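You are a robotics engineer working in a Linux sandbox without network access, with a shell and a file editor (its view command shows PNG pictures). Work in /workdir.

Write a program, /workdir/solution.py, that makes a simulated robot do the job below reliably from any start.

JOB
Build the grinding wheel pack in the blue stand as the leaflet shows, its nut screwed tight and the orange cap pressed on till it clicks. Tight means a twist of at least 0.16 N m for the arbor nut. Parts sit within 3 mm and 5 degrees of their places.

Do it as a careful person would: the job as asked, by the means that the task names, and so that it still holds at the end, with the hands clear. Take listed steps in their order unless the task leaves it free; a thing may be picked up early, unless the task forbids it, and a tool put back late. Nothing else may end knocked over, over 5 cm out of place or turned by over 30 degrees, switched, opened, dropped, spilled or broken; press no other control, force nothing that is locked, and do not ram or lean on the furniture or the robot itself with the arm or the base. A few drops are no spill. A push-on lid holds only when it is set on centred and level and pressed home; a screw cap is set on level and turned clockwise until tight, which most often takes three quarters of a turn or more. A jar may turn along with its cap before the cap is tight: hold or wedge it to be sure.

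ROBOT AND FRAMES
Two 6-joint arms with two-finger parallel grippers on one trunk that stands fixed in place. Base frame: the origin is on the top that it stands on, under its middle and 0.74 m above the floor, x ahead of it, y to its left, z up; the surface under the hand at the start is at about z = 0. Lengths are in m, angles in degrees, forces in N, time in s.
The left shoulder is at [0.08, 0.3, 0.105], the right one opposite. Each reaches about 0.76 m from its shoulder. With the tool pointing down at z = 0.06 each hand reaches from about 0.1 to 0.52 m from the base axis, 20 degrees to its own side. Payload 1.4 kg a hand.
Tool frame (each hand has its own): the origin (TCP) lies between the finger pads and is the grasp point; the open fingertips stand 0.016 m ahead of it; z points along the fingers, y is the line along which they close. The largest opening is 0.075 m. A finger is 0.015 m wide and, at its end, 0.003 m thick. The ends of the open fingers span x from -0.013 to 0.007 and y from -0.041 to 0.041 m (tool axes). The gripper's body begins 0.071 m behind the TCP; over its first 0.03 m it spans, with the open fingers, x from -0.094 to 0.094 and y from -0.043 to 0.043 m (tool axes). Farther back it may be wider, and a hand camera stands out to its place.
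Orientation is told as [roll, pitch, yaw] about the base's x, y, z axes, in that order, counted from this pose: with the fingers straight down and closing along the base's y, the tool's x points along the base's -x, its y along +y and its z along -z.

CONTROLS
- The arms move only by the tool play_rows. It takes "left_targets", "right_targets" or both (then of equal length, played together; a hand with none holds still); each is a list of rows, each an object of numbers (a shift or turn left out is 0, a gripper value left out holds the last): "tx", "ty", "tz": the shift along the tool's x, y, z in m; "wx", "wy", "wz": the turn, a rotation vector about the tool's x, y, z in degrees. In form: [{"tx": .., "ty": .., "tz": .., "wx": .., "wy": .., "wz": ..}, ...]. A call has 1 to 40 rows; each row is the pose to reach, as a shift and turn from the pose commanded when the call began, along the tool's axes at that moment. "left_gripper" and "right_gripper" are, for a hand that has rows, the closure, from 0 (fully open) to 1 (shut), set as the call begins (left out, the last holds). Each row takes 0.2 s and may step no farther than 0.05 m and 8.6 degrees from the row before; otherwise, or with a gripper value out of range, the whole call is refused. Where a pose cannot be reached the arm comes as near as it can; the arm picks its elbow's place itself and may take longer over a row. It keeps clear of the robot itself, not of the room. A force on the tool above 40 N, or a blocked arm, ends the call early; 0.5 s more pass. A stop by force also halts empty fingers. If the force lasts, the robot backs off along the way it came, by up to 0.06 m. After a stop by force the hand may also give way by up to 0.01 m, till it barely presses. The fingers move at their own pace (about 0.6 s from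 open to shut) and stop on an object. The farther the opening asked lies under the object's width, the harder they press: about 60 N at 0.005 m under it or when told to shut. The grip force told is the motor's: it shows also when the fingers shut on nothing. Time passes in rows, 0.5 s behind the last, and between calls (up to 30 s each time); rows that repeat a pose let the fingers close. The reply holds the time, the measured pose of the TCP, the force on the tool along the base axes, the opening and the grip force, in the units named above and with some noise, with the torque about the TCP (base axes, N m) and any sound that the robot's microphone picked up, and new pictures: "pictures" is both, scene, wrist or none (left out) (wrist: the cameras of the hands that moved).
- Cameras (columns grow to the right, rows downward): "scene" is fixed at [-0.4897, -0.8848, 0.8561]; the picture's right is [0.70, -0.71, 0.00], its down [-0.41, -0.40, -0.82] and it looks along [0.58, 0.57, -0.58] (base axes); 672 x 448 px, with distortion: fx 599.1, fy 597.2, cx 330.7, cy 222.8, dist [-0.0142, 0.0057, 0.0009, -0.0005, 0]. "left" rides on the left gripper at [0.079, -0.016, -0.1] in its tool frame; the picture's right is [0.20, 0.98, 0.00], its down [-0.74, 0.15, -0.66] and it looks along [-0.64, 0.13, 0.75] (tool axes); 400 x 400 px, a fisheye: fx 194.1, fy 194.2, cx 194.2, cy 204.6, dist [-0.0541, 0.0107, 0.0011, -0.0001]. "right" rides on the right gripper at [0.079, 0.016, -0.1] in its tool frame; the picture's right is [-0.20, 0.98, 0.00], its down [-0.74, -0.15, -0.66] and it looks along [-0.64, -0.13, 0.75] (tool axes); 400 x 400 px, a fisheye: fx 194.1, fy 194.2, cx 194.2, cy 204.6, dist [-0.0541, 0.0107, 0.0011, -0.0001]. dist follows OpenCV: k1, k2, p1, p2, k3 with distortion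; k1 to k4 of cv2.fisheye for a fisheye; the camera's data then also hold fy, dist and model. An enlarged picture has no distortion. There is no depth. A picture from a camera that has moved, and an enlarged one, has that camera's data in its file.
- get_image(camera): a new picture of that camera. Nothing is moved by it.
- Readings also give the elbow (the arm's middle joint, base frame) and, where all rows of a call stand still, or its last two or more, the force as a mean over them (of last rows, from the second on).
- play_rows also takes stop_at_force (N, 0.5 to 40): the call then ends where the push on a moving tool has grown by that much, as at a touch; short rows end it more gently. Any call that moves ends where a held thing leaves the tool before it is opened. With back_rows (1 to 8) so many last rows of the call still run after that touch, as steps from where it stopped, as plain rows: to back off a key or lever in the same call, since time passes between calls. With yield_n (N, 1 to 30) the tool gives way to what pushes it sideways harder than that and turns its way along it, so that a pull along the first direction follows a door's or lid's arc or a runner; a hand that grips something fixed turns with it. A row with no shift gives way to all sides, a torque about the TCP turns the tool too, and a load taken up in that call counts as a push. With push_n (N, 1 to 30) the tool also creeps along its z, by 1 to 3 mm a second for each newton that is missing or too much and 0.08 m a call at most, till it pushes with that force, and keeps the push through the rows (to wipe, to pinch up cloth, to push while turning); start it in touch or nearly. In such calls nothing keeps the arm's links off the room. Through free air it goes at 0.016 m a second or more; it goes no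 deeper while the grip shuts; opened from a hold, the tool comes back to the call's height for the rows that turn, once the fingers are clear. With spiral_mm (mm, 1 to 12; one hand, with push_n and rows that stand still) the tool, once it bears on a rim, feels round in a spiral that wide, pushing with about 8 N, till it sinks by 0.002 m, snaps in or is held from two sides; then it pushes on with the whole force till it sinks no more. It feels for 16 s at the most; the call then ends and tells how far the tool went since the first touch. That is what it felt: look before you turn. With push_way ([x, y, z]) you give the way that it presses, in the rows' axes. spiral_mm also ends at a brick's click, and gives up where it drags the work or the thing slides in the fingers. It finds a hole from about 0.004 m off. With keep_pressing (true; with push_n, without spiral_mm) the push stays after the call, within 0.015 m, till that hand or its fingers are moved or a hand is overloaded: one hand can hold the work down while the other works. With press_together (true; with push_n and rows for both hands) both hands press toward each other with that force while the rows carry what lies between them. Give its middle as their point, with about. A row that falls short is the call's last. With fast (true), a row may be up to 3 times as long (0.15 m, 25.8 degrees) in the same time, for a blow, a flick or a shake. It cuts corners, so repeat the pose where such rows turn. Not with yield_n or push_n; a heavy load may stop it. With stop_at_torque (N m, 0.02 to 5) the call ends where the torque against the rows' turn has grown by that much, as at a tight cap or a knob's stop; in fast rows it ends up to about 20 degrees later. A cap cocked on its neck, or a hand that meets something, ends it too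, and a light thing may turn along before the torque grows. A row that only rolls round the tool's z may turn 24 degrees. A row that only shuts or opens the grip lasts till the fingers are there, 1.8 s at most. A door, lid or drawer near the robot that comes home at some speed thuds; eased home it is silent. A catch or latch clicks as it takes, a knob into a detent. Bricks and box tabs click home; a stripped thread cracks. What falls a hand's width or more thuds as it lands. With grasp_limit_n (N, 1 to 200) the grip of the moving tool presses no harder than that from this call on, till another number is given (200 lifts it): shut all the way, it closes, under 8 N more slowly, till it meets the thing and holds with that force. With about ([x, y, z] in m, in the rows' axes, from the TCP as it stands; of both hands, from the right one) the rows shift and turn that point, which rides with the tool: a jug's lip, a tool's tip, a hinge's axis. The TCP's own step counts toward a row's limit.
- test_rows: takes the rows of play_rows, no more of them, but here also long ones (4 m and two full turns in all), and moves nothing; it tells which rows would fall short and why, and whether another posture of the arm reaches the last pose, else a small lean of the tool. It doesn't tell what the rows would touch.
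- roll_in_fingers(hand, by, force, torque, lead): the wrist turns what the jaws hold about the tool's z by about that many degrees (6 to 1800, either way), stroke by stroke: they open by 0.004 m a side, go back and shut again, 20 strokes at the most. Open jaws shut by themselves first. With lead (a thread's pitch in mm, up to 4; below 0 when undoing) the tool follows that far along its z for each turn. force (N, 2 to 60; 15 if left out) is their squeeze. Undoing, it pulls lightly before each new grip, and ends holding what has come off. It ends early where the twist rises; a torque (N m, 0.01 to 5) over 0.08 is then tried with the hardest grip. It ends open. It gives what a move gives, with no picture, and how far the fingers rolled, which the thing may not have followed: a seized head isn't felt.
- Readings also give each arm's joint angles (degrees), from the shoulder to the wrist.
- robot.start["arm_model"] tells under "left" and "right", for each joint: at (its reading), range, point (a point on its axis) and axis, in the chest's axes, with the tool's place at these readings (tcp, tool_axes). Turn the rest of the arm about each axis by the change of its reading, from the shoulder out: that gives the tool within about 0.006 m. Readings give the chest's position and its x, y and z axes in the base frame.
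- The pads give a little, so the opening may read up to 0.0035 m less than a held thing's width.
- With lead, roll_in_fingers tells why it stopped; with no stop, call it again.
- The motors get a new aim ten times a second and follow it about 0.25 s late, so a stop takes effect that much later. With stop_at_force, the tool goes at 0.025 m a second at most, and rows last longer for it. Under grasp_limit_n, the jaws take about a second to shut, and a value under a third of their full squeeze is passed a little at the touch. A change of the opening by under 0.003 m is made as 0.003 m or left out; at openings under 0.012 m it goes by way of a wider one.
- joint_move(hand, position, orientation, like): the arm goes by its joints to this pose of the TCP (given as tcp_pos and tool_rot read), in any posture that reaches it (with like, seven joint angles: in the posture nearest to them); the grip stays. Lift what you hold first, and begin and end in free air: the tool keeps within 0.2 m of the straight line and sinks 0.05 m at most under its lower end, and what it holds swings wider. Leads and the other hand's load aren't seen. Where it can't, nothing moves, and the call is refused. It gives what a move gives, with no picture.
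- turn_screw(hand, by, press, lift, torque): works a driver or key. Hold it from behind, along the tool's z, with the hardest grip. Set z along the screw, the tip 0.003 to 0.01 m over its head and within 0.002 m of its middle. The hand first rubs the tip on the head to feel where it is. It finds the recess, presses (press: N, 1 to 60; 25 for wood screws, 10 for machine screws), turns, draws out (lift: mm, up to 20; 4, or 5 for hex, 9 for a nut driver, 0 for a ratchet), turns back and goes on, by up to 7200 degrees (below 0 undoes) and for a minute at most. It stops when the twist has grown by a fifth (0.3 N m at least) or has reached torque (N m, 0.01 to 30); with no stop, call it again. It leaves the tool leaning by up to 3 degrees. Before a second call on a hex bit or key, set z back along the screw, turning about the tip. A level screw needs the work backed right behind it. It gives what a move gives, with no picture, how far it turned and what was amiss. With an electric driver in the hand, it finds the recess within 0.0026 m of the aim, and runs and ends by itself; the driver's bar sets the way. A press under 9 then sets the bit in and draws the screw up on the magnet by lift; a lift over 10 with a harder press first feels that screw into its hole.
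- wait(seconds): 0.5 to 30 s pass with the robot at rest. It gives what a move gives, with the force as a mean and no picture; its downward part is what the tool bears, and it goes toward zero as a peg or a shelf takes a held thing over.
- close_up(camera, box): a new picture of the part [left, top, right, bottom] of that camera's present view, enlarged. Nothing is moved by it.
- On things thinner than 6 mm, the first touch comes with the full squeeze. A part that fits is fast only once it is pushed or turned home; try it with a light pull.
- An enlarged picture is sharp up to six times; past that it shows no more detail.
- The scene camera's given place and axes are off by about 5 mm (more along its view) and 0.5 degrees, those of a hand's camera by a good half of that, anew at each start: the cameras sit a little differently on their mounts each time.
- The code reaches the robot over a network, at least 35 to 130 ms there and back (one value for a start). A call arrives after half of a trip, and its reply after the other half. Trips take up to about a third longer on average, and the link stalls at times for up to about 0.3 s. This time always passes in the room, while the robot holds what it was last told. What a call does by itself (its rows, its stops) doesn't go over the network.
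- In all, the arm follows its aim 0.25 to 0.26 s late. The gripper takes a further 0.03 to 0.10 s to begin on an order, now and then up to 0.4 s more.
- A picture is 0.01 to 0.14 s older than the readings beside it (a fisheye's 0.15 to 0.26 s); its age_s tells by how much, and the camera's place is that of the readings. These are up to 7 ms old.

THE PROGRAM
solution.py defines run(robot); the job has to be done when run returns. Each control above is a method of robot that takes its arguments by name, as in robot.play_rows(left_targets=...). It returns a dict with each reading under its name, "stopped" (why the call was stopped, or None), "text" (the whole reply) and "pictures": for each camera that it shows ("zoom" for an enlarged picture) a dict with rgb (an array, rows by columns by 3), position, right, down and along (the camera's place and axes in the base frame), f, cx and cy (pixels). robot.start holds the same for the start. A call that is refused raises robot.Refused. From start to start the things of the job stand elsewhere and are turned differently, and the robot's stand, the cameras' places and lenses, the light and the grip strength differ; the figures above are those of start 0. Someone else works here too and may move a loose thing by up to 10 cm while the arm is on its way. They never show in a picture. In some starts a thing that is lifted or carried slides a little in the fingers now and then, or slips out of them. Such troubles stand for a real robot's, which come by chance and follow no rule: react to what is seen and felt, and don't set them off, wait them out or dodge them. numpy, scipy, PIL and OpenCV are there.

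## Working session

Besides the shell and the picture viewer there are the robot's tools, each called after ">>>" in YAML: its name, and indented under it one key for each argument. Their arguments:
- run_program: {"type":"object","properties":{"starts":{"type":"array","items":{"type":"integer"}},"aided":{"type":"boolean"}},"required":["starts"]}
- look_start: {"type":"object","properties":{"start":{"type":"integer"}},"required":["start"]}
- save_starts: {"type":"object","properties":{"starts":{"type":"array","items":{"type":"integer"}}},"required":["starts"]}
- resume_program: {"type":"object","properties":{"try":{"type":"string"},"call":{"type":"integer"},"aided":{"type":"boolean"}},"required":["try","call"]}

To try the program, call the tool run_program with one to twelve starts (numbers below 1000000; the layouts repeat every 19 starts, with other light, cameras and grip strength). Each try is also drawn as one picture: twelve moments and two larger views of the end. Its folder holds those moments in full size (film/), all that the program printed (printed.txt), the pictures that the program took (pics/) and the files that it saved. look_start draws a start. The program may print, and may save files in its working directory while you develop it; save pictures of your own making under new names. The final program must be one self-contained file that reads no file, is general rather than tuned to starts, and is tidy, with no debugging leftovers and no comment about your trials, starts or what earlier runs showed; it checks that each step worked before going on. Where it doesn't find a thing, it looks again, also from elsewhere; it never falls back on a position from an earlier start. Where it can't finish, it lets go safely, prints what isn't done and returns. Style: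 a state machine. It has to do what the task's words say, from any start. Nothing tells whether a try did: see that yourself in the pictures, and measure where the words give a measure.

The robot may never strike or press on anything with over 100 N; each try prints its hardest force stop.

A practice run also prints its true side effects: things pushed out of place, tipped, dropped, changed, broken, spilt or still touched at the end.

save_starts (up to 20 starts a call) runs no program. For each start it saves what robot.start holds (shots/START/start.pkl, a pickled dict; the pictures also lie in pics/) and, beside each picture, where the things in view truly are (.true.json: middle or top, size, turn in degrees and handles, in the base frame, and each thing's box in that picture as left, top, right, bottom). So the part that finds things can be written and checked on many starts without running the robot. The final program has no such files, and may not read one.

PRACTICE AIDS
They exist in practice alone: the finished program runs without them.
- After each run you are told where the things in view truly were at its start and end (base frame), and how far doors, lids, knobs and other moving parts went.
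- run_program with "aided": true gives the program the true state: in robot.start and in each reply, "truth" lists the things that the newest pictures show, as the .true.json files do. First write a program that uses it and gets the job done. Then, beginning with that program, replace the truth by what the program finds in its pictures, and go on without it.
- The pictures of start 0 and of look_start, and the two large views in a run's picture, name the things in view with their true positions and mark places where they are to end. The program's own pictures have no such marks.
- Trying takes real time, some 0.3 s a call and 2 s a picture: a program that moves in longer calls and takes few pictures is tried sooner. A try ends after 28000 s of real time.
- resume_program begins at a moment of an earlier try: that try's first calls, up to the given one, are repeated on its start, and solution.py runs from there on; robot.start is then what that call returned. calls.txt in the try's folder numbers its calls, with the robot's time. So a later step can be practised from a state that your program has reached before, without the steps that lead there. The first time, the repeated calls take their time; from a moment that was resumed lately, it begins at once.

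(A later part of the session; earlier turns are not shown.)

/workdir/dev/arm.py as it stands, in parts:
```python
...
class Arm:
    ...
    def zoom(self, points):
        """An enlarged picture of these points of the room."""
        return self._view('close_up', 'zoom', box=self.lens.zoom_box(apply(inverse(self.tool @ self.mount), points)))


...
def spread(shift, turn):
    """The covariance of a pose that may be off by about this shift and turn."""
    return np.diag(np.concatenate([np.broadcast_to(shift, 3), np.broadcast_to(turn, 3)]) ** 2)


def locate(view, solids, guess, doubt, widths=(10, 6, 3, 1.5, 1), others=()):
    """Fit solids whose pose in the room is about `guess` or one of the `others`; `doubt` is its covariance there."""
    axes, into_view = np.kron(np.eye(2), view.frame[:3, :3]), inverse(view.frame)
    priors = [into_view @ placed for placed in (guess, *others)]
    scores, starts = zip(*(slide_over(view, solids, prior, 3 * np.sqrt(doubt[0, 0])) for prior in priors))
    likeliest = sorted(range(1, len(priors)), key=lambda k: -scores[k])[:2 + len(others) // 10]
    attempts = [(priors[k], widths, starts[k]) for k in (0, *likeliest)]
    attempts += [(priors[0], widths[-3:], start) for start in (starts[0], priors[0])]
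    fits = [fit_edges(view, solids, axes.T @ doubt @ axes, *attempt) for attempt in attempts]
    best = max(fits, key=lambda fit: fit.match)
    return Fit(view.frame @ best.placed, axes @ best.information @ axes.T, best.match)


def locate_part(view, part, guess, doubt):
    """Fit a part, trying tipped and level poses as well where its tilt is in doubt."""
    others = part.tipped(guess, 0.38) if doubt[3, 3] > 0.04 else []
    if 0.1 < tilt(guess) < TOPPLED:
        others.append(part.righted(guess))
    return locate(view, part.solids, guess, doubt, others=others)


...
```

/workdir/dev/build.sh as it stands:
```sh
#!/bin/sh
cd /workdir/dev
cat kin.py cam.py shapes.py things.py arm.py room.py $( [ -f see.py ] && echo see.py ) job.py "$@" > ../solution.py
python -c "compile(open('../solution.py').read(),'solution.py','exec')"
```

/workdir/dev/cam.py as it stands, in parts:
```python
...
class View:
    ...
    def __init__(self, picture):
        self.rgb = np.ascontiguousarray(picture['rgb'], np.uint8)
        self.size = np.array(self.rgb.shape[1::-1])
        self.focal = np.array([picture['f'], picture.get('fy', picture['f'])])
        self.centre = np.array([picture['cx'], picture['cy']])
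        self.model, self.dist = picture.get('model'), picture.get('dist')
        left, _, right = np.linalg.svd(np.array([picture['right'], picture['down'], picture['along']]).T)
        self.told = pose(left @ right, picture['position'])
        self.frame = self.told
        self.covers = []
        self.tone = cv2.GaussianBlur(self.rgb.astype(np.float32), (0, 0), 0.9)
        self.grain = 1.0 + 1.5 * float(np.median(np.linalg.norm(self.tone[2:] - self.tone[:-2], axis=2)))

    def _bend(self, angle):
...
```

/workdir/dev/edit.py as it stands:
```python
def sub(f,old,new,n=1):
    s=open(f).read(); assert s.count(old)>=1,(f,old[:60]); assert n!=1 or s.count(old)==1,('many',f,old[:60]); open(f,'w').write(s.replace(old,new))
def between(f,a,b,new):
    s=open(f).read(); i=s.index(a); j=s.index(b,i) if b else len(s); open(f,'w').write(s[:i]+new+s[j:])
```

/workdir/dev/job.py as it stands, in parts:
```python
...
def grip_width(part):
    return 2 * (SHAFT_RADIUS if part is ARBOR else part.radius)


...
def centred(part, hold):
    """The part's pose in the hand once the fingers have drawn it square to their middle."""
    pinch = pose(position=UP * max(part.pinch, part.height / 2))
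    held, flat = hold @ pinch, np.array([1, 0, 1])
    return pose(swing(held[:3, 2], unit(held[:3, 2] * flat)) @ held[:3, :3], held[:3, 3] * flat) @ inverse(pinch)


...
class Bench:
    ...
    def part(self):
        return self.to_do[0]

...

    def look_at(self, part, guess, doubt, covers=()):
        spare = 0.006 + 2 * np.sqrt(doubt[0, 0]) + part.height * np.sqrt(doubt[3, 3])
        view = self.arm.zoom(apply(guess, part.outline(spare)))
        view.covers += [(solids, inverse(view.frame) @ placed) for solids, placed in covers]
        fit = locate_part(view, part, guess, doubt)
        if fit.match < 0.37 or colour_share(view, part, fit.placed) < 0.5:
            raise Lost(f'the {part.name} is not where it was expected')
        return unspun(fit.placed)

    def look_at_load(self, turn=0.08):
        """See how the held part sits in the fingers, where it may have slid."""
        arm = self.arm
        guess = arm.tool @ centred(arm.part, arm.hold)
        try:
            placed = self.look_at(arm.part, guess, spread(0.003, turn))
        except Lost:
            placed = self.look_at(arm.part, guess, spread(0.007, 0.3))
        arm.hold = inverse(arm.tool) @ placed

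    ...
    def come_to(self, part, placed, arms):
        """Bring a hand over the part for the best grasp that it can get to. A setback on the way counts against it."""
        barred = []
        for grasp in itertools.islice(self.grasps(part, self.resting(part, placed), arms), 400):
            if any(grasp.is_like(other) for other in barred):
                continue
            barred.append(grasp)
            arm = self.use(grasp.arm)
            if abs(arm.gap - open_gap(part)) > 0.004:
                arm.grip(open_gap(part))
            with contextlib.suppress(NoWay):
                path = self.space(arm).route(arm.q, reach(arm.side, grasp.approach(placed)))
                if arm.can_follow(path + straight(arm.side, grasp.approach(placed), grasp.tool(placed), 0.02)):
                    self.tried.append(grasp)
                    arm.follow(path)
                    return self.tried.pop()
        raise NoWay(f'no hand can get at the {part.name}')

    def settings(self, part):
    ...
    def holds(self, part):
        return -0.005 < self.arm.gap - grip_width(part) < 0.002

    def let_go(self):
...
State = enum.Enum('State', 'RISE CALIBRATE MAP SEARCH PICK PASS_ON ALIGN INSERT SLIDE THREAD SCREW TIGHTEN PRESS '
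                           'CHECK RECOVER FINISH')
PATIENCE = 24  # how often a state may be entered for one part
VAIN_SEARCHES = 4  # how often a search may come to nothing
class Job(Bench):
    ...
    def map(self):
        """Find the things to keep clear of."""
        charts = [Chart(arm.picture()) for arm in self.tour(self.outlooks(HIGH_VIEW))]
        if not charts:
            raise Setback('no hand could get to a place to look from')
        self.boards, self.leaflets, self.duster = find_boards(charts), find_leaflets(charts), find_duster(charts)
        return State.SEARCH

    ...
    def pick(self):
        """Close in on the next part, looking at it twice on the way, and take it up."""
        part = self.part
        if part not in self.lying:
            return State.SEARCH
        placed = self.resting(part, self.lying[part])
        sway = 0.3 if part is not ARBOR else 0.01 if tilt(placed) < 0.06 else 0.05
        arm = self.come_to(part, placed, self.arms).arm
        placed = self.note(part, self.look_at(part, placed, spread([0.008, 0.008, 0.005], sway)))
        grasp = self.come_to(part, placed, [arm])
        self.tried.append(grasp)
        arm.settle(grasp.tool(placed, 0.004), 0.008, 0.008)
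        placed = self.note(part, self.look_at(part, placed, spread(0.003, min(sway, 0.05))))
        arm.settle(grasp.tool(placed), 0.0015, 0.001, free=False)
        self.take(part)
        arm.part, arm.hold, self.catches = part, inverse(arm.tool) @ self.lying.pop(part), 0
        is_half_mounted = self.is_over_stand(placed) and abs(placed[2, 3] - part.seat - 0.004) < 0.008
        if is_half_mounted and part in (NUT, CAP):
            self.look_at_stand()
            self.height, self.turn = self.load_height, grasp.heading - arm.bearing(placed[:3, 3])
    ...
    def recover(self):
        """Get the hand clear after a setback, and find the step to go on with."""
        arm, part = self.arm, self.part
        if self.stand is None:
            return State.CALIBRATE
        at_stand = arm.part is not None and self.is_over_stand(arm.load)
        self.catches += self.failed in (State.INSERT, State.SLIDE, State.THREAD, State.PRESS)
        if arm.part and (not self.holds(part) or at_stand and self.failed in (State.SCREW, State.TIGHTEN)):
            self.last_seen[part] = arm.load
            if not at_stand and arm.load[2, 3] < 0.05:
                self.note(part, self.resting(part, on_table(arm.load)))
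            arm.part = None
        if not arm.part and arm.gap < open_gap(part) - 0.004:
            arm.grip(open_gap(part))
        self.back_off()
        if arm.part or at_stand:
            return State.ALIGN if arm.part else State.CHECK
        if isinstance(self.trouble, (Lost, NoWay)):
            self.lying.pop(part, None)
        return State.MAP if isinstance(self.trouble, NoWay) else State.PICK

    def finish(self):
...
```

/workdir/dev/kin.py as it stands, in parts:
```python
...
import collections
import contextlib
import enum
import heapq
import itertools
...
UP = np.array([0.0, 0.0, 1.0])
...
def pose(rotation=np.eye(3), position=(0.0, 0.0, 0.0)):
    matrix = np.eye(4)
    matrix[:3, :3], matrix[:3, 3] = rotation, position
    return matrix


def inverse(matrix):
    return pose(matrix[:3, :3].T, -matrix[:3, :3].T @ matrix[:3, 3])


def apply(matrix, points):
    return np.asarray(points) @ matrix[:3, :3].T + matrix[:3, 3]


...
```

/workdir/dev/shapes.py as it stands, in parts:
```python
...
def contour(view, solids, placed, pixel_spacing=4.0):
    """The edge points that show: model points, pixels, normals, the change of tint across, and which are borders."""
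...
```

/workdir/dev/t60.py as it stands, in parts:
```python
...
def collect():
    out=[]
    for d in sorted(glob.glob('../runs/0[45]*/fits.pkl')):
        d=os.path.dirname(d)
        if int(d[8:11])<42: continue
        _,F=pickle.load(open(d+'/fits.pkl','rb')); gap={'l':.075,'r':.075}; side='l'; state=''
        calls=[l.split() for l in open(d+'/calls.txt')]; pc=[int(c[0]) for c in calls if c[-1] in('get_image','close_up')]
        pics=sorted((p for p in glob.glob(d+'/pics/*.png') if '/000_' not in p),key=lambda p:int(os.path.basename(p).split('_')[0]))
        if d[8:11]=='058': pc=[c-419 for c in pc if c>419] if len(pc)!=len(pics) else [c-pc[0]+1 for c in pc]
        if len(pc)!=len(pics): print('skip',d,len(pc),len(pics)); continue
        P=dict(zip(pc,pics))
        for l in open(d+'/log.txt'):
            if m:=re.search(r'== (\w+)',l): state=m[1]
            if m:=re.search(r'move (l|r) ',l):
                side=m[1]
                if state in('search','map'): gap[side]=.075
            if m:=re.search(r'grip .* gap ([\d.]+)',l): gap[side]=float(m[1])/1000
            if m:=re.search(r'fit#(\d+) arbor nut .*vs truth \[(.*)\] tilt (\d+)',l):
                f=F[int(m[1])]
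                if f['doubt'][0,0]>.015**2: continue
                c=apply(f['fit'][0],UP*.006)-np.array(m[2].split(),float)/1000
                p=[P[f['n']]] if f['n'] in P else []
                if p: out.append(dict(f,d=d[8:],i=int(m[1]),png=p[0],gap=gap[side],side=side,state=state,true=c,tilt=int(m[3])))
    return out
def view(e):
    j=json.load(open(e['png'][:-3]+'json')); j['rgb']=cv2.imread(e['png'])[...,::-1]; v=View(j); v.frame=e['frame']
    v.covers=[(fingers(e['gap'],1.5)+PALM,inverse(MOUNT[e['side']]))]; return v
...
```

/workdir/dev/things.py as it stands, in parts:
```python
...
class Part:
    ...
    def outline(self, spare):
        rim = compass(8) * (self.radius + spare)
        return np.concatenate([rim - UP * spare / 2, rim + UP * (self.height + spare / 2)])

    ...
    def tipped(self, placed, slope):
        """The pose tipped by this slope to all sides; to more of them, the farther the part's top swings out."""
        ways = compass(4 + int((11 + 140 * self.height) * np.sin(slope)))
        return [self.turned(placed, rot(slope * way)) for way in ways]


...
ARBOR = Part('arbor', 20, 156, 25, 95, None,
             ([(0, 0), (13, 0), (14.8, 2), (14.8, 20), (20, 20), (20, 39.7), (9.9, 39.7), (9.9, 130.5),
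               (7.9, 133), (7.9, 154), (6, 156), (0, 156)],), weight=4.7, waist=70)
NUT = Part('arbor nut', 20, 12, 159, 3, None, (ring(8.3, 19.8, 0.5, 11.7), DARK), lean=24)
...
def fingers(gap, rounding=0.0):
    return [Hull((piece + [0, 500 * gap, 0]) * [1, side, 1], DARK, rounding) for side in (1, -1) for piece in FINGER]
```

```bash
cd /workdir/dev; mkdir -p bak58; cp kin.py cam.py shapes.py things.py arm.py room.py see.py job.py bak58/; head -30 kin.py; python - <<'EOF'
from edit import *
sub('cam.py','''        self.tone = cv2.GaussianBlur(self.rgb.astype(np.float32), (0, 0), 0.9)
        self.grain = 1.0 + 1.5 * float(np.median(np.linalg.norm(self.tone[2:] - self.tone[:-2], axis=2)))
''','''        self._set_tone(cv2.GaussianBlur(self.rgb.astype(np.float32), (0, 0), 0.9))

    def _set_tone(self, tone):
        self.tone, self.grain = tone, 1.0 + 1.5 * float(np.median(np.linalg.norm(tone[2:] - tone[:-2], axis=2)))

    def colours_lit(self):
        """The picture with all that has a colour made lighter, so that a black thing stands out from its shadow."""
        lit = copy.copy(self)
        lit._set_tone(self.tone + 2 * np.ptp(cv2.GaussianBlur(self.tone, (0, 0), 1.5), axis=2, keepdims=True))
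        return lit
''')
sub('arm.py','''    axes, into_view = np.kron(np.eye(2), view.frame[:3, :3]), inverse(view.frame)
    priors''','''    view = view.colours_lit() if solids is NUT.solids else view
    axes, into_view = np.kron(np.eye(2), view.frame[:3, :3]), inverse(view.frame)
    priors''')
sub('kin.py','import contextlib\n','import contextlib\nimport copy\n')
sub('job.py','''        """Bring a hand over the part for the best grasp that it can get to. A setback on the way counts against it."""''','''        """Bring a hand over the part for the best grasp that it can get to, and note that grasp as tried."""''')
sub('job.py','''                    return self.tried.pop()
''','''                    return grasp
''')
sub('job.py','''        grasp = self.come_to(part, placed, [arm])
        self.tried.append(grasp)
''','''        self.tried.pop()
        grasp = self.come_to(part, placed, [arm])
''')
sub('job.py','''        return State.MAP if isinstance(self.trouble, NoWay) else State.PICK
''','''        if isinstance(self.trouble, NoWay):
            return State.MAP
        return State.PICK if part in self.lying else State.SEARCH
''')
sub('job.py','PATIENCE = 24','PATIENCE = 30')
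EOF
./build.sh; cd ..; cat pics.py; grep -n "" runs/054_start116/calls.txt | sed -n 70,135p | cut -d: -f2 | paste - - - -
```

```text
"""Builds the grinding wheel pack in the blue stand, in the leaflet's order.

The job is a state machine (class Job, at the end of this file):

    RISE -> CALIBRATE -> MAP -> SEARCH -> PICK -> ALIGN -> ... -> CHECK -> PICK for the next part, or FINISH

Between ALIGN and CHECK, the arbor goes through INSERT, a spacer, wheel or washer through SLIDE, the nut through
THREAD, SCREW and TIGHTEN, and the cap through PRESS. PASS_ON lays a badly held part down to take it up anew.
A step that fails its check raises a Setback, which leads to RECOVER.

Things are found with the hand cameras, by fitting their shapes to the pictures. Poses are 4 x 4 matrices in the
base frame; units are m, rad, N and N m unless told otherwise.
"""
import collections
import contextlib
import enum
import heapq
import itertools

import cv2
import numpy as np
from scipy.optimize import least_squares
from scipy.spatial import ConvexHull
from scipy.spatial.transform import Rotation


# ---------------------------------------------------------------- poses

UP = np.array([0.0, 0.0, 1.0])
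TOOL_DOWN = np.diag([-1.0, 1.0, -1.0])
import glob,cv2,numpy as np,sys,os
d='/workdir/runs/'+sys.argv[1]; a,b=map(int,sys.argv[2].split('-')); S=int(sys.argv[3]) if sys.argv[3:] else 200; n=1600//S; ims=[]
for f in sorted(glob.glob(d+'/pics/*.png'),key=lambda f:int(os.path.basename(f).split('_')[0])):
    k=int(os.path.basename(f).split('_')[0])
    if a<=k<=b:
        im=cv2.resize(cv2.imread(f),(S,S),interpolation=cv2.INTER_AREA); im=(255*(im/255)**.7).astype('uint8'); cv2.putText(im,str(k),(4,16),0,.55,(0,0,0),3); cv2.putText(im,str(k),(4,16),0,.55,(0,255,255),1); ims.append(im)
while len(ims)%n: ims.append(ims[0]*0)
cv2.imwrite('/tmp/a.png',np.vstack([np.hstack(ims[i:i+n]) for i in range(0,len(ims),n)]))
70 133.1 s close_up	71 134.3 s close_up	72 134.7 s close_up	73 135.1 s close_up
74 135.8 s close_up	75 138.8 s play_rows	76 138.8 s get_image	77 139.2 s close_up
78 139.6 s close_up	79 142.8 s play_rows	80 142.9 s get_image	81 143.1 s close_up
82 147.0 s play_rows	83 147.0 s get_image	84 147.3 s close_up	85 147.7 s close_up
86 151.1 s play_rows	87 152.8 s play_rows	88 152.9 s get_image	89 153.1 s close_up
90 154.7 s close_up	91 155.7 s close_up	92 156.1 s close_up	93 159.0 s play_rows
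94 159.0 s get_image	95 161.7 s play_rows	96 161.7 s get_image	97 165.9 s play_rows
98 168.7 s play_rows	99 168.7 s get_image	100 171.4 s play_rows	101 171.5 s get_image
102 171.6 s close_up	103 175.2 s play_rows	104 175.2 s get_image	105 175.3 s close_up
106 179.7 s play_rows	107 179.7 s get_image	108 179.8 s close_up	109 183.8 s play_rows
110 183.9 s get_image	111 184.0 s close_up	112 191.7 s play_rows	113 193.5 s play_rows
114 193.6 s test_rows	115 195.7 s play_rows	116 195.9 s close_up	117 196.1 s test_rows
118 197.4 s play_rows	119 200.8 s play_rows	120 200.9 s close_up	121 202.3 s play_rows
122 204.1 s play_rows	123 206.5 s play_rows	124 206.5 s close_up	125 210.6 s play_rows
126 212.2 s play_rows	127 212.2 s close_up	128 212.4 s close_up	129 213.8 s play_rows
130 215.2 s play_rows	131 216.6 s play_rows	132 218.1 s play_rows	133 219.4 s play_rows
134 222.7 s play_rows	135 222.8 s close_up		
```

```bash
cd /workdir; sed -n 135,200p runs/054_start116/calls.txt | paste - - - - -; python pics.py 054_start116 138-235 200; cd dev; git status 2>/dev/null | head -1; grep -c "" ../runs/054_start116/calls.txt
```

```text
135 222.8 s close_up	136 225.6 s play_rows	137 227.2 s play_rows	138 228.7 s play_rows	139 230.5 s play_rows
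140 233.1 s play_rows	141 237.4 s play_rows	142 239.3 s play_rows	143 239.4 s test_rows	144 245.7 s play_rows
145 245.7 s close_up	146 245.9 s test_rows	147 247.3 s play_rows	148 250.7 s play_rows	149 250.8 s close_up
150 252.2 s play_rows	151 254.0 s play_rows	152 256.4 s play_rows	153 256.4 s close_up	154 259.9 s play_rows
155 261.5 s play_rows	156 261.5 s close_up	157 261.6 s close_up	158 263.5 s play_rows	159 265.5 s play_rows
160 265.6 s close_up	161 265.7 s close_up	162 265.8 s close_up	163 267.9 s play_rows	164 268.0 s get_image
165 268.1 s close_up	166 268.5 s close_up	167 269.1 s close_up	168 269.5 s close_up	169 270.3 s close_up
170 270.6 s close_up	171 271.5 s close_up	172 271.9 s close_up	173 272.8 s close_up	174 273.1 s close_up
175 273.8 s close_up	176 274.6 s close_up	177 275.2 s close_up	178 276.2 s close_up	179 276.8 s close_up
180 277.6 s close_up	181 278.6 s close_up	182 279.3 s close_up	183 280.4 s close_up	184 281.1 s close_up
185 282.0 s close_up	186 284.7 s play_rows	187 284.8 s get_image	188 284.8 s close_up	189 285.2 s close_up
190 285.7 s close_up	191 286.4 s close_up	192 286.9 s close_up	193 287.7 s close_up	194 288.5 s close_up
195 289.2 s close_up	196 289.9 s close_up	197 293.8 s play_rows	198 293.9 s get_image	199 294.0 s close_up
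200 294.4 s close_up				
983
```

View /tmp/a.png

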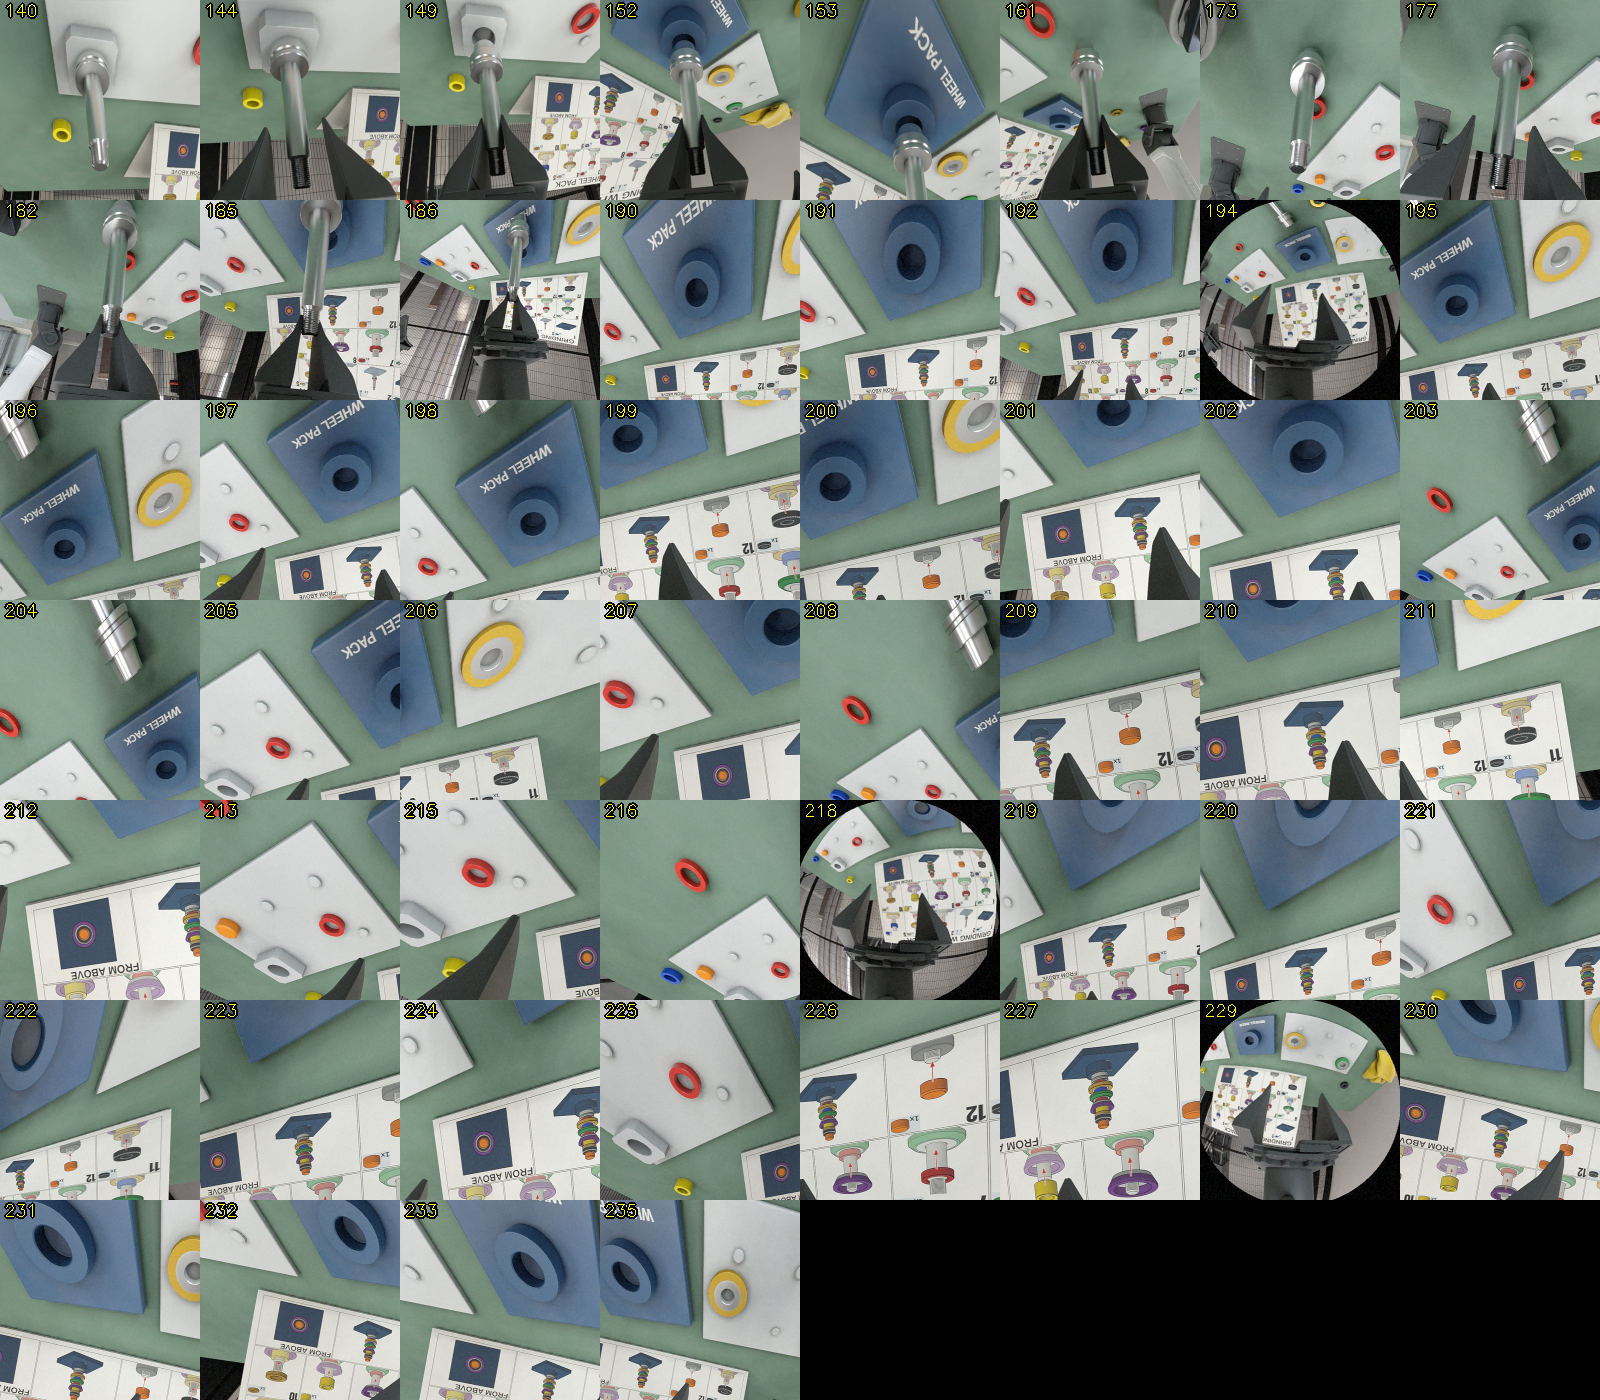

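```bash
cd /workdir/dev; python - <<'EOF'
from edit import *
sub('arm.py','''def locate_part(view, part, guess, doubt):
    """Fit a part, trying tipped and level poses as well where its tilt is in doubt."""
    others = part.tipped(guess, 0.38) if doubt[3, 3] > 0.04 else []
''','''def locate_part(view, part, guess, doubt, others=()):
    """Fit a part, trying tipped and level poses as well where its tilt is in doubt."""
    others = [*others, *(part.tipped(guess, 0.38) if doubt[3, 3] > 0.04 else [])]
''')
sub('job.py','''    def look_at(self, part, guess, doubt, covers=()):
        spare = 0.006 + 2 * np.sqrt(doubt[0, 0]) + part.height * np.sqrt(doubt[3, 3])
        view = self.arm.zoom(apply(guess, part.outline(spare)))
''','''    def look_at(self, part, guess, doubt, covers=(), others=()):
        spare = 0.006 + 2 * np.sqrt(doubt[0, 0]) + part.height * np.sqrt(doubt[3, 3])
        view = self.arm.zoom(np.concatenate([apply(placed, part.outline(spare)) for placed in (guess, *others)]))
''')
sub('job.py','fit = locate_part(view, part, guess, doubt)','fit = locate_part(view, part, guess, doubt, others)')
sub('job.py','''        """See how the held part sits in the fingers, where it may have slid."""
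        arm = self.arm
        guess = arm.tool @ centred(arm.part, arm.hold)
        try:
            placed = self.look_at(arm.part, guess, spread(0.003, turn))
        except Lost:
            placed = self.look_at(arm.part, guess, spread(0.007, 0.3))
''','''        """See how the held part sits in the fingers. It may have slid, and the heavy arbor a long way."""
        arm = self.arm
        guess = arm.tool @ centred(arm.part, arm.hold)
        slid = [guess @ pose(position=-UP * way) for way in np.arange(0.01, 0.055, 0.01) if arm.part is ARBOR]
        try:
            placed = self.look_at(arm.part, guess, spread(0.003, turn), others=slid)
        except Lost:
            placed = self.look_at(arm.part, guess, spread(0.007, 0.3), others=slid)
''')
sub('job.py','''        return -0.005 < self.arm.gap - grip_width(part) < 0.002
''','''        """Whether the fingers' gap suits the part; the arbor may hang by its thinner, threaded end."""
        return -(0.009 if part is ARBOR else 0.005) < self.arm.gap - grip_width(part) < 0.002
''')
EOF
./build.sh
cat > t62.py <<'EOF'
import t60
from t60 import *
import inspect
exec(inspect.getsource(collect).replace('arbor nut .*','arbor m .*').replace('UP*.006','UP*.078'))
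def ev(e):
    v=view(e); r=[]; true=e['fit'][0]
    for s in (0,.007,.016,.025,.034,.043):
        g=e['guess']@pose(position=UP*s); 
        for o in (0,1):
            f=locate_part(v,ARBOR,g,e['doubt'],[g@pose(position=-UP*w) for w in np.arange(.01,.055,.01) if o])
            r.append([np.linalg.norm(f.placed[:3,3]-true[:3,3])*1000,f.match])
    return r
E=[e for e in collect() if abs(e['doubt'][3,3]-.08**2)<1e-6][::2]; print(len(E))
import multiprocessing as mp
with mp.Pool(2) as P: R=np.array(P.map(ev,E))
for k in range(12): print(k//2,k%2,np.percentile(R[:,k,0],[50,75,90,100]),np.percentile(R[:,k,1],[0,50]))
EOF
time OMP_NUM_THREADS=1 timeout 575 python t62.py
```

```text
skip ../runs/056_start123 155 0
skip ../runs/057_start123 158 3
93
0 0 [ 0.09  0.22  1.24 14.11] [0.31 0.68]
0 1 [ 0.1   0.22  0.72 40.87] [0.35 0.67]
1 0 [ 1.94  6.5   8.7  16.03] [0.24 0.61]
1 1 [ 0.35  2.89  9.61 44.33] [0.36 0.65]
2 0 [15.61 17.27 18.63 24.21] [0.3  0.46]
2 1 [ 2.37 10.14 18.63 35.55] [0.34 0.55]
3 0 [23.93 27.21 29.38 34.95] [0.29 0.39]
3 1 [ 2.12 17.62 26.02 30.65] [0.35 0.59]
4 0 [33.9  36.14 38.46 42.66] [0.28 0.38]
4 1 [ 2.05 17.98 37.86 40.99] [0.36 0.59]
5 0 [42.27 44.03 48.03 50.53] [0.27 0.36]
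5 1 [ 1.83  9.86 42.16 48.98] [0.36 0.61]
real	1m15.458s
user	2m21.342s
sys	0m0.666s
```

```bash
cd /workdir/dev; cat > t63.py <<'EOF'
import t60
from t60 import *
import inspect
exec(inspect.getsource(collect).replace('arbor nut .*','arbor m .*').replace('UP*.006','UP*.078'))
def A(v,g,d):
    return max((locate_part(v,ARBOR,g@pose(position=-UP*w),d) for w in np.arange(0,.05,.008)),key=lambda f:f.match)
def ev(e):
    v=view(e); r=[]; true=e['fit'][0]
    for s in (0,.005,.012,.027,.043):
        g=e['guess']@pose(position=UP*s)
        f=A(v,g,e['doubt'])
        r.append([np.linalg.norm(f.placed[:3,3]-true[:3,3])*1000,f.match])
    return r
E=[e for e in collect() if abs(e['doubt'][3,3]-.08**2)<1e-6][::2]; print(len(E))
import multiprocessing as mp
with mp.Pool(2) as P: R=np.array(P.map(ev,E))
for k in range(5): print(k,np.percentile(R[:,k,0],[50,75,90,100]),np.percentile(R[:,k,1],[0,50]))
for e,r in zip(E,R):
    if r[:,0].max()>3: print(e['d'],e['i'],'%.2f'%e['fit'][2],r[:,0],r[:,1])
EOF
time OMP_NUM_THREADS=1 timeout 575 python t63.py
```

```text
skip ../runs/056_start123 155 0
skip ../runs/057_start123 158 3
93
0 [ 0.12  0.22  3.29 46.03] [0.42 0.68]
1 [ 0.15  2.14  4.09 43.59] [0.42 0.68]
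2 [ 0.18  0.79  3.98 34.07] [0.41 0.68]
3 [ 0.17  0.81  3.45 30.51] [0.41 0.68]
4 [ 0.17  0.91  3.45 43.55] [0.42 0.68]
045_start14 133 0.43 [29.73 29.85 29.95 30.51  5.86] [0.57 0.56 0.56 0.57 0.42]
045_start14 136 0.34 [46.03 37.84 28.12 30.3  42.32] [0.48 0.44 0.41 0.47 0.48]
046_start6 188 0.55 [14.11 15.79 16.   15.98 15.98] [0.75 0.78 0.77 0.77 0.77]
047_start12 251 0.47 [17.05  6.95  6.72  9.09 16.79] [0.53 0.52 0.54 0.53 0.51]
047_start12 255 0.55 [ 1.37  1.82 34.07 15.54 15.54] [0.58 0.6  0.58 0.59 0.59]
047_start4 147 0.52 [3.4  3.45 3.47 3.47 3.47] [0.73 0.72 0.72 0.72 0.72]
047_start6 245 0.60 [ 5.07 12.56 12.27 25.82 35.25] [0.45 0.42 0.44 0.47 0.54]
048_start14 88 0.32 [32.71 30.3  30.36 19.24 37.9 ] [0.61 0.61 0.61 0.54 0.44]
048_start9 252 0.53 [0.68 3.09 0.79 0.43 0.43] [0.53 0.53 0.46 0.51 0.51]
048_start9 256 0.57 [0.59 3.83 0.59 0.65 0.3 ] [0.54 0.48 0.53 0.53 0.52]
048_start9 264 0.50 [0.03 4.27 1.36 0.86 0.86] [0.5  0.47 0.46 0.51 0.51]
048_start9 276 0.51 [0.03 4.15 3.57 0.91 0.91] [0.51 0.47 0.45 0.51 0.51]
048_start9 280 0.50 [0.1  2.14 3.57 2.76 1.1 ] [0.49 0.51 0.52 0.5  0.49]
048_start9 288 0.54 [0.04 3.27 4.02 0.76 0.76] [0.53 0.45 0.46 0.51 0.51]
048_start9 296 0.48 [4.3  2.45 1.09 1.34 1.34] [0.46 0.47 0.46 0.51 0.51]
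048_start9 308 0.51 [0.07 4.28 3.83 0.81 0.81] [0.5  0.46 0.45 0.51 0.51]
048_start9 316 0.50 [0.06 3.21 0.12 0.95 0.95] [0.51 0.45 0.51 0.49 0.49]
050_start9 91 0.71 [3.88 0.09 1.98 2.12 2.12] [0.68 0.67 0.68 0.68 0.68]
050_start9 361 0.40 [2.84 2.84 2.98 3.38 3.38] [0.42 0.43 0.43 0.44 0.44]
050_start9 365 0.58 [0.22 3.16 4.78 0.56 0.56] [0.57 0.56 0.54 0.53 0.53]
050_start9 369 0.78 [0.22 3.59 0.25 4.05 4.05] [0.74 0.66 0.74 0.7  0.7 ]
055_start123 95 0.33 [41.12 43.59 32.24 17.17 43.55] [0.47 0.46 0.41 0.41 0.42]
real	2m15.067s
user	4m20.336s
sys	0m0.448s
```

```bash
cd /workdir/dev; cat > t64.py <<'EOF'
import t60
from t60 import *
import inspect
exec(inspect.getsource(collect).replace('arbor nut .*','arbor m .*').replace('UP*.006','UP*.078'))
def A(v,g,d):
    return max((locate_part(v,ARBOR,g@pose(position=-UP*w),d) for w in np.arange(0,.05,.008)),key=lambda f:f.match)
E=[e for e in collect() if abs(e['doubt'][3,3]-.08**2)<1e-6 and e['fit'][2]<.56 and not e['d'].endswith('start9')]; ims=[]
for e in E:
    v=view(e); f=A(v,e['guess'],e['doubt'])
    print(e['d'],e['i'],e['state'],'gap',e['gap'],'old %.2f'%e['fit'][2],(apply(e['fit'][0],UP*.078)-e['true'])*1000,'new %.2f'%f.match,(apply(f.placed,UP*.078)-e['true'])*1000,e['tilt'])
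    img=(255*(v.rgb/255)**.7).astype('uint8'); _,at,n,_,o=contour(v,ARBOR.solids,inverse(v.frame)@f.placed,7)
    for a,oo in zip(at,o): cv2.circle(img,tuple(int(x*16) for x in a),12,(255,0,255) if oo else (0,255,255),-1,cv2.LINE_AA,4)
    ims.append(cv2.resize(img,(320,320)))
while len(ims)%5: ims.append(ims[0]*0)
cv2.imwrite('/tmp/a.png',np.vstack([np.hstack(ims[i:i+5]) for i in range(0,len(ims),5)])[...,::-1])
EOF
OMP_NUM_THREADS=1 python t64.py; grep -v "move \|colour" ../runs/055_start123/log.txt | grep -A14 "fit#94 " | cut -c1-180
```

```text
skip ../runs/056_start123 155 0
skip ../runs/057_start123 158 3
045_start14 133 pick gap 0.0192 old 0.43 [ 13.2 -11.   27.3] new 0.57 [-6.59 -2.87 -1.09] 3
045_start14 134 align gap 0.0192 old 0.30 [ 0.7 19.6 31.7] new 0.45 [15.57 14.74 -8.62] 17
045_start14 136 pass_on gap 0.0192 old 0.34 [46.5 23.3 47.3] new 0.48 [48.18 23.74  3.33] 9
046_start6 188 pick gap 0.0192 old 0.55 [ 0.   7.9 -6. ] new 0.75 [ 3.04  2.36 -0.36] 1
046_start6 189 align gap 0.0192 old 0.47 [-8.1 -1.5 -5. ] new 0.50 [-8.14 -1.63 -4.92] 15
047_start12 250 pick gap 0.0189 old 0.50 [-3.9 -3.2 11.5] new 0.51 [ 47.14 -11.89   8.34] 101
047_start12 251 pass_on gap 0.0189 old 0.47 [-6.2  4.9 -5.2] new 0.53 [ -5.77   6.62 -21.56] 15
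047_start12 255 pick gap 0.0192 old 0.55 [13.  -5.6  0.1] new 0.58 [13.63 -5.54  0.23] 97
047_start4 147 pick gap 0.0189 old 0.52 [-18.9  -3.6  -1.5] new 0.73 [-16.75  -5.04   2.7 ] 91
047_start4 148 pass_on gap 0.0189 old 0.42 [-22.3  -6.6   6.3] new 0.56 [-21.63  -6.33   0.15] 5
047_start6 244 pick gap 0.0192 old 0.45 [ 3.8  1.7 11.8] new 0.44 [ 3.86  2.49 11.56] 97
048_start14 88 pick gap 0.019100000000000002 old 0.32 [-1.3 -9.3 31.9] new 0.61 [-7.9  -2.84 -0.17] 3
052_start85 92 align gap 0.0192 old 0.55 [ 3.8 -0.2 -0.6] new 0.56 [ 3.76 -0.22 -0.59] 2
055_start123 93 pick gap 0.0192 old 0.27 [27.2  0.8 32.4] new 0.53 [16.06 -7.15 -9.28] 3
055_start123 95 pass_on gap 0.0192 old 0.33 [ 35.2 -21.4  34.8] new 0.47 [ 21.88 -20.7   -5.18] 18
[99 167s]   fit#94 arbor m 0.40 at [ 380.2 -389.2   48.2] tilt 18.4 moved [-2.  -0.9 -3.1 11.7 16.   1.1] | vs truth [ 39.9 -21.   20.2] tilt 3
[99 167s] == align arbor
[99 167s] == pass_on arbor
[101 170s]   fit#95 arbor m 0.33 at [ 330.5 -492.9   34.8] tilt 2.0 moved [ 0.8  6.2  0.9  6.2  0.6 22.6] | vs truth [ 35.2 -21.4  34.8] tilt 18
[102 170s]   fit#96 arbor m 0.37 at [ 342.7 -526.9   47.4] tilt 21.4 moved [ 13.  -27.9  13.5 -15.   -7.9   0.3] | vs truth [ 38.8 -28.4  42.1] tilt 18
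[104 175s]     grip (0.0, 8) gap 12.9 8.9
[105 177s]     grip (0.023, 8) gap 23.0 0.1
[106 179s]     grip (0.05,) gap 50.0 0.0
[106 179s]   note arbor [ 320.  -497.8    0. ]
[107 181s] == pick arbor
[107 181s]   grasp right turn 0 lean 30 lift 0.0 0.0
[110 184s]   fit#97 arbor m 0.65 at [ 316.5 -495.4   -1. ] tilt 0.5 moved [-3.5  2.4 -1.  -0.3  0.4 -0.2] | vs truth [ 5. -2. -1.] tilt 0
[110 184s]   note arbor [ 316.5 -495.4   -1. ]
[110 184s]   grasp right turn 0 lean 30 lift 0.0 0.0
[114 188s]   fit#98 arbor m 0.64 at [ 317.1 -496.    -0.5] tilt 0.8 moved [ 0.6 -0.6  0.5 -0.2  0.3  0. ] | vs truth [ 5.9 -2.3 -0.5] tilt 0
```

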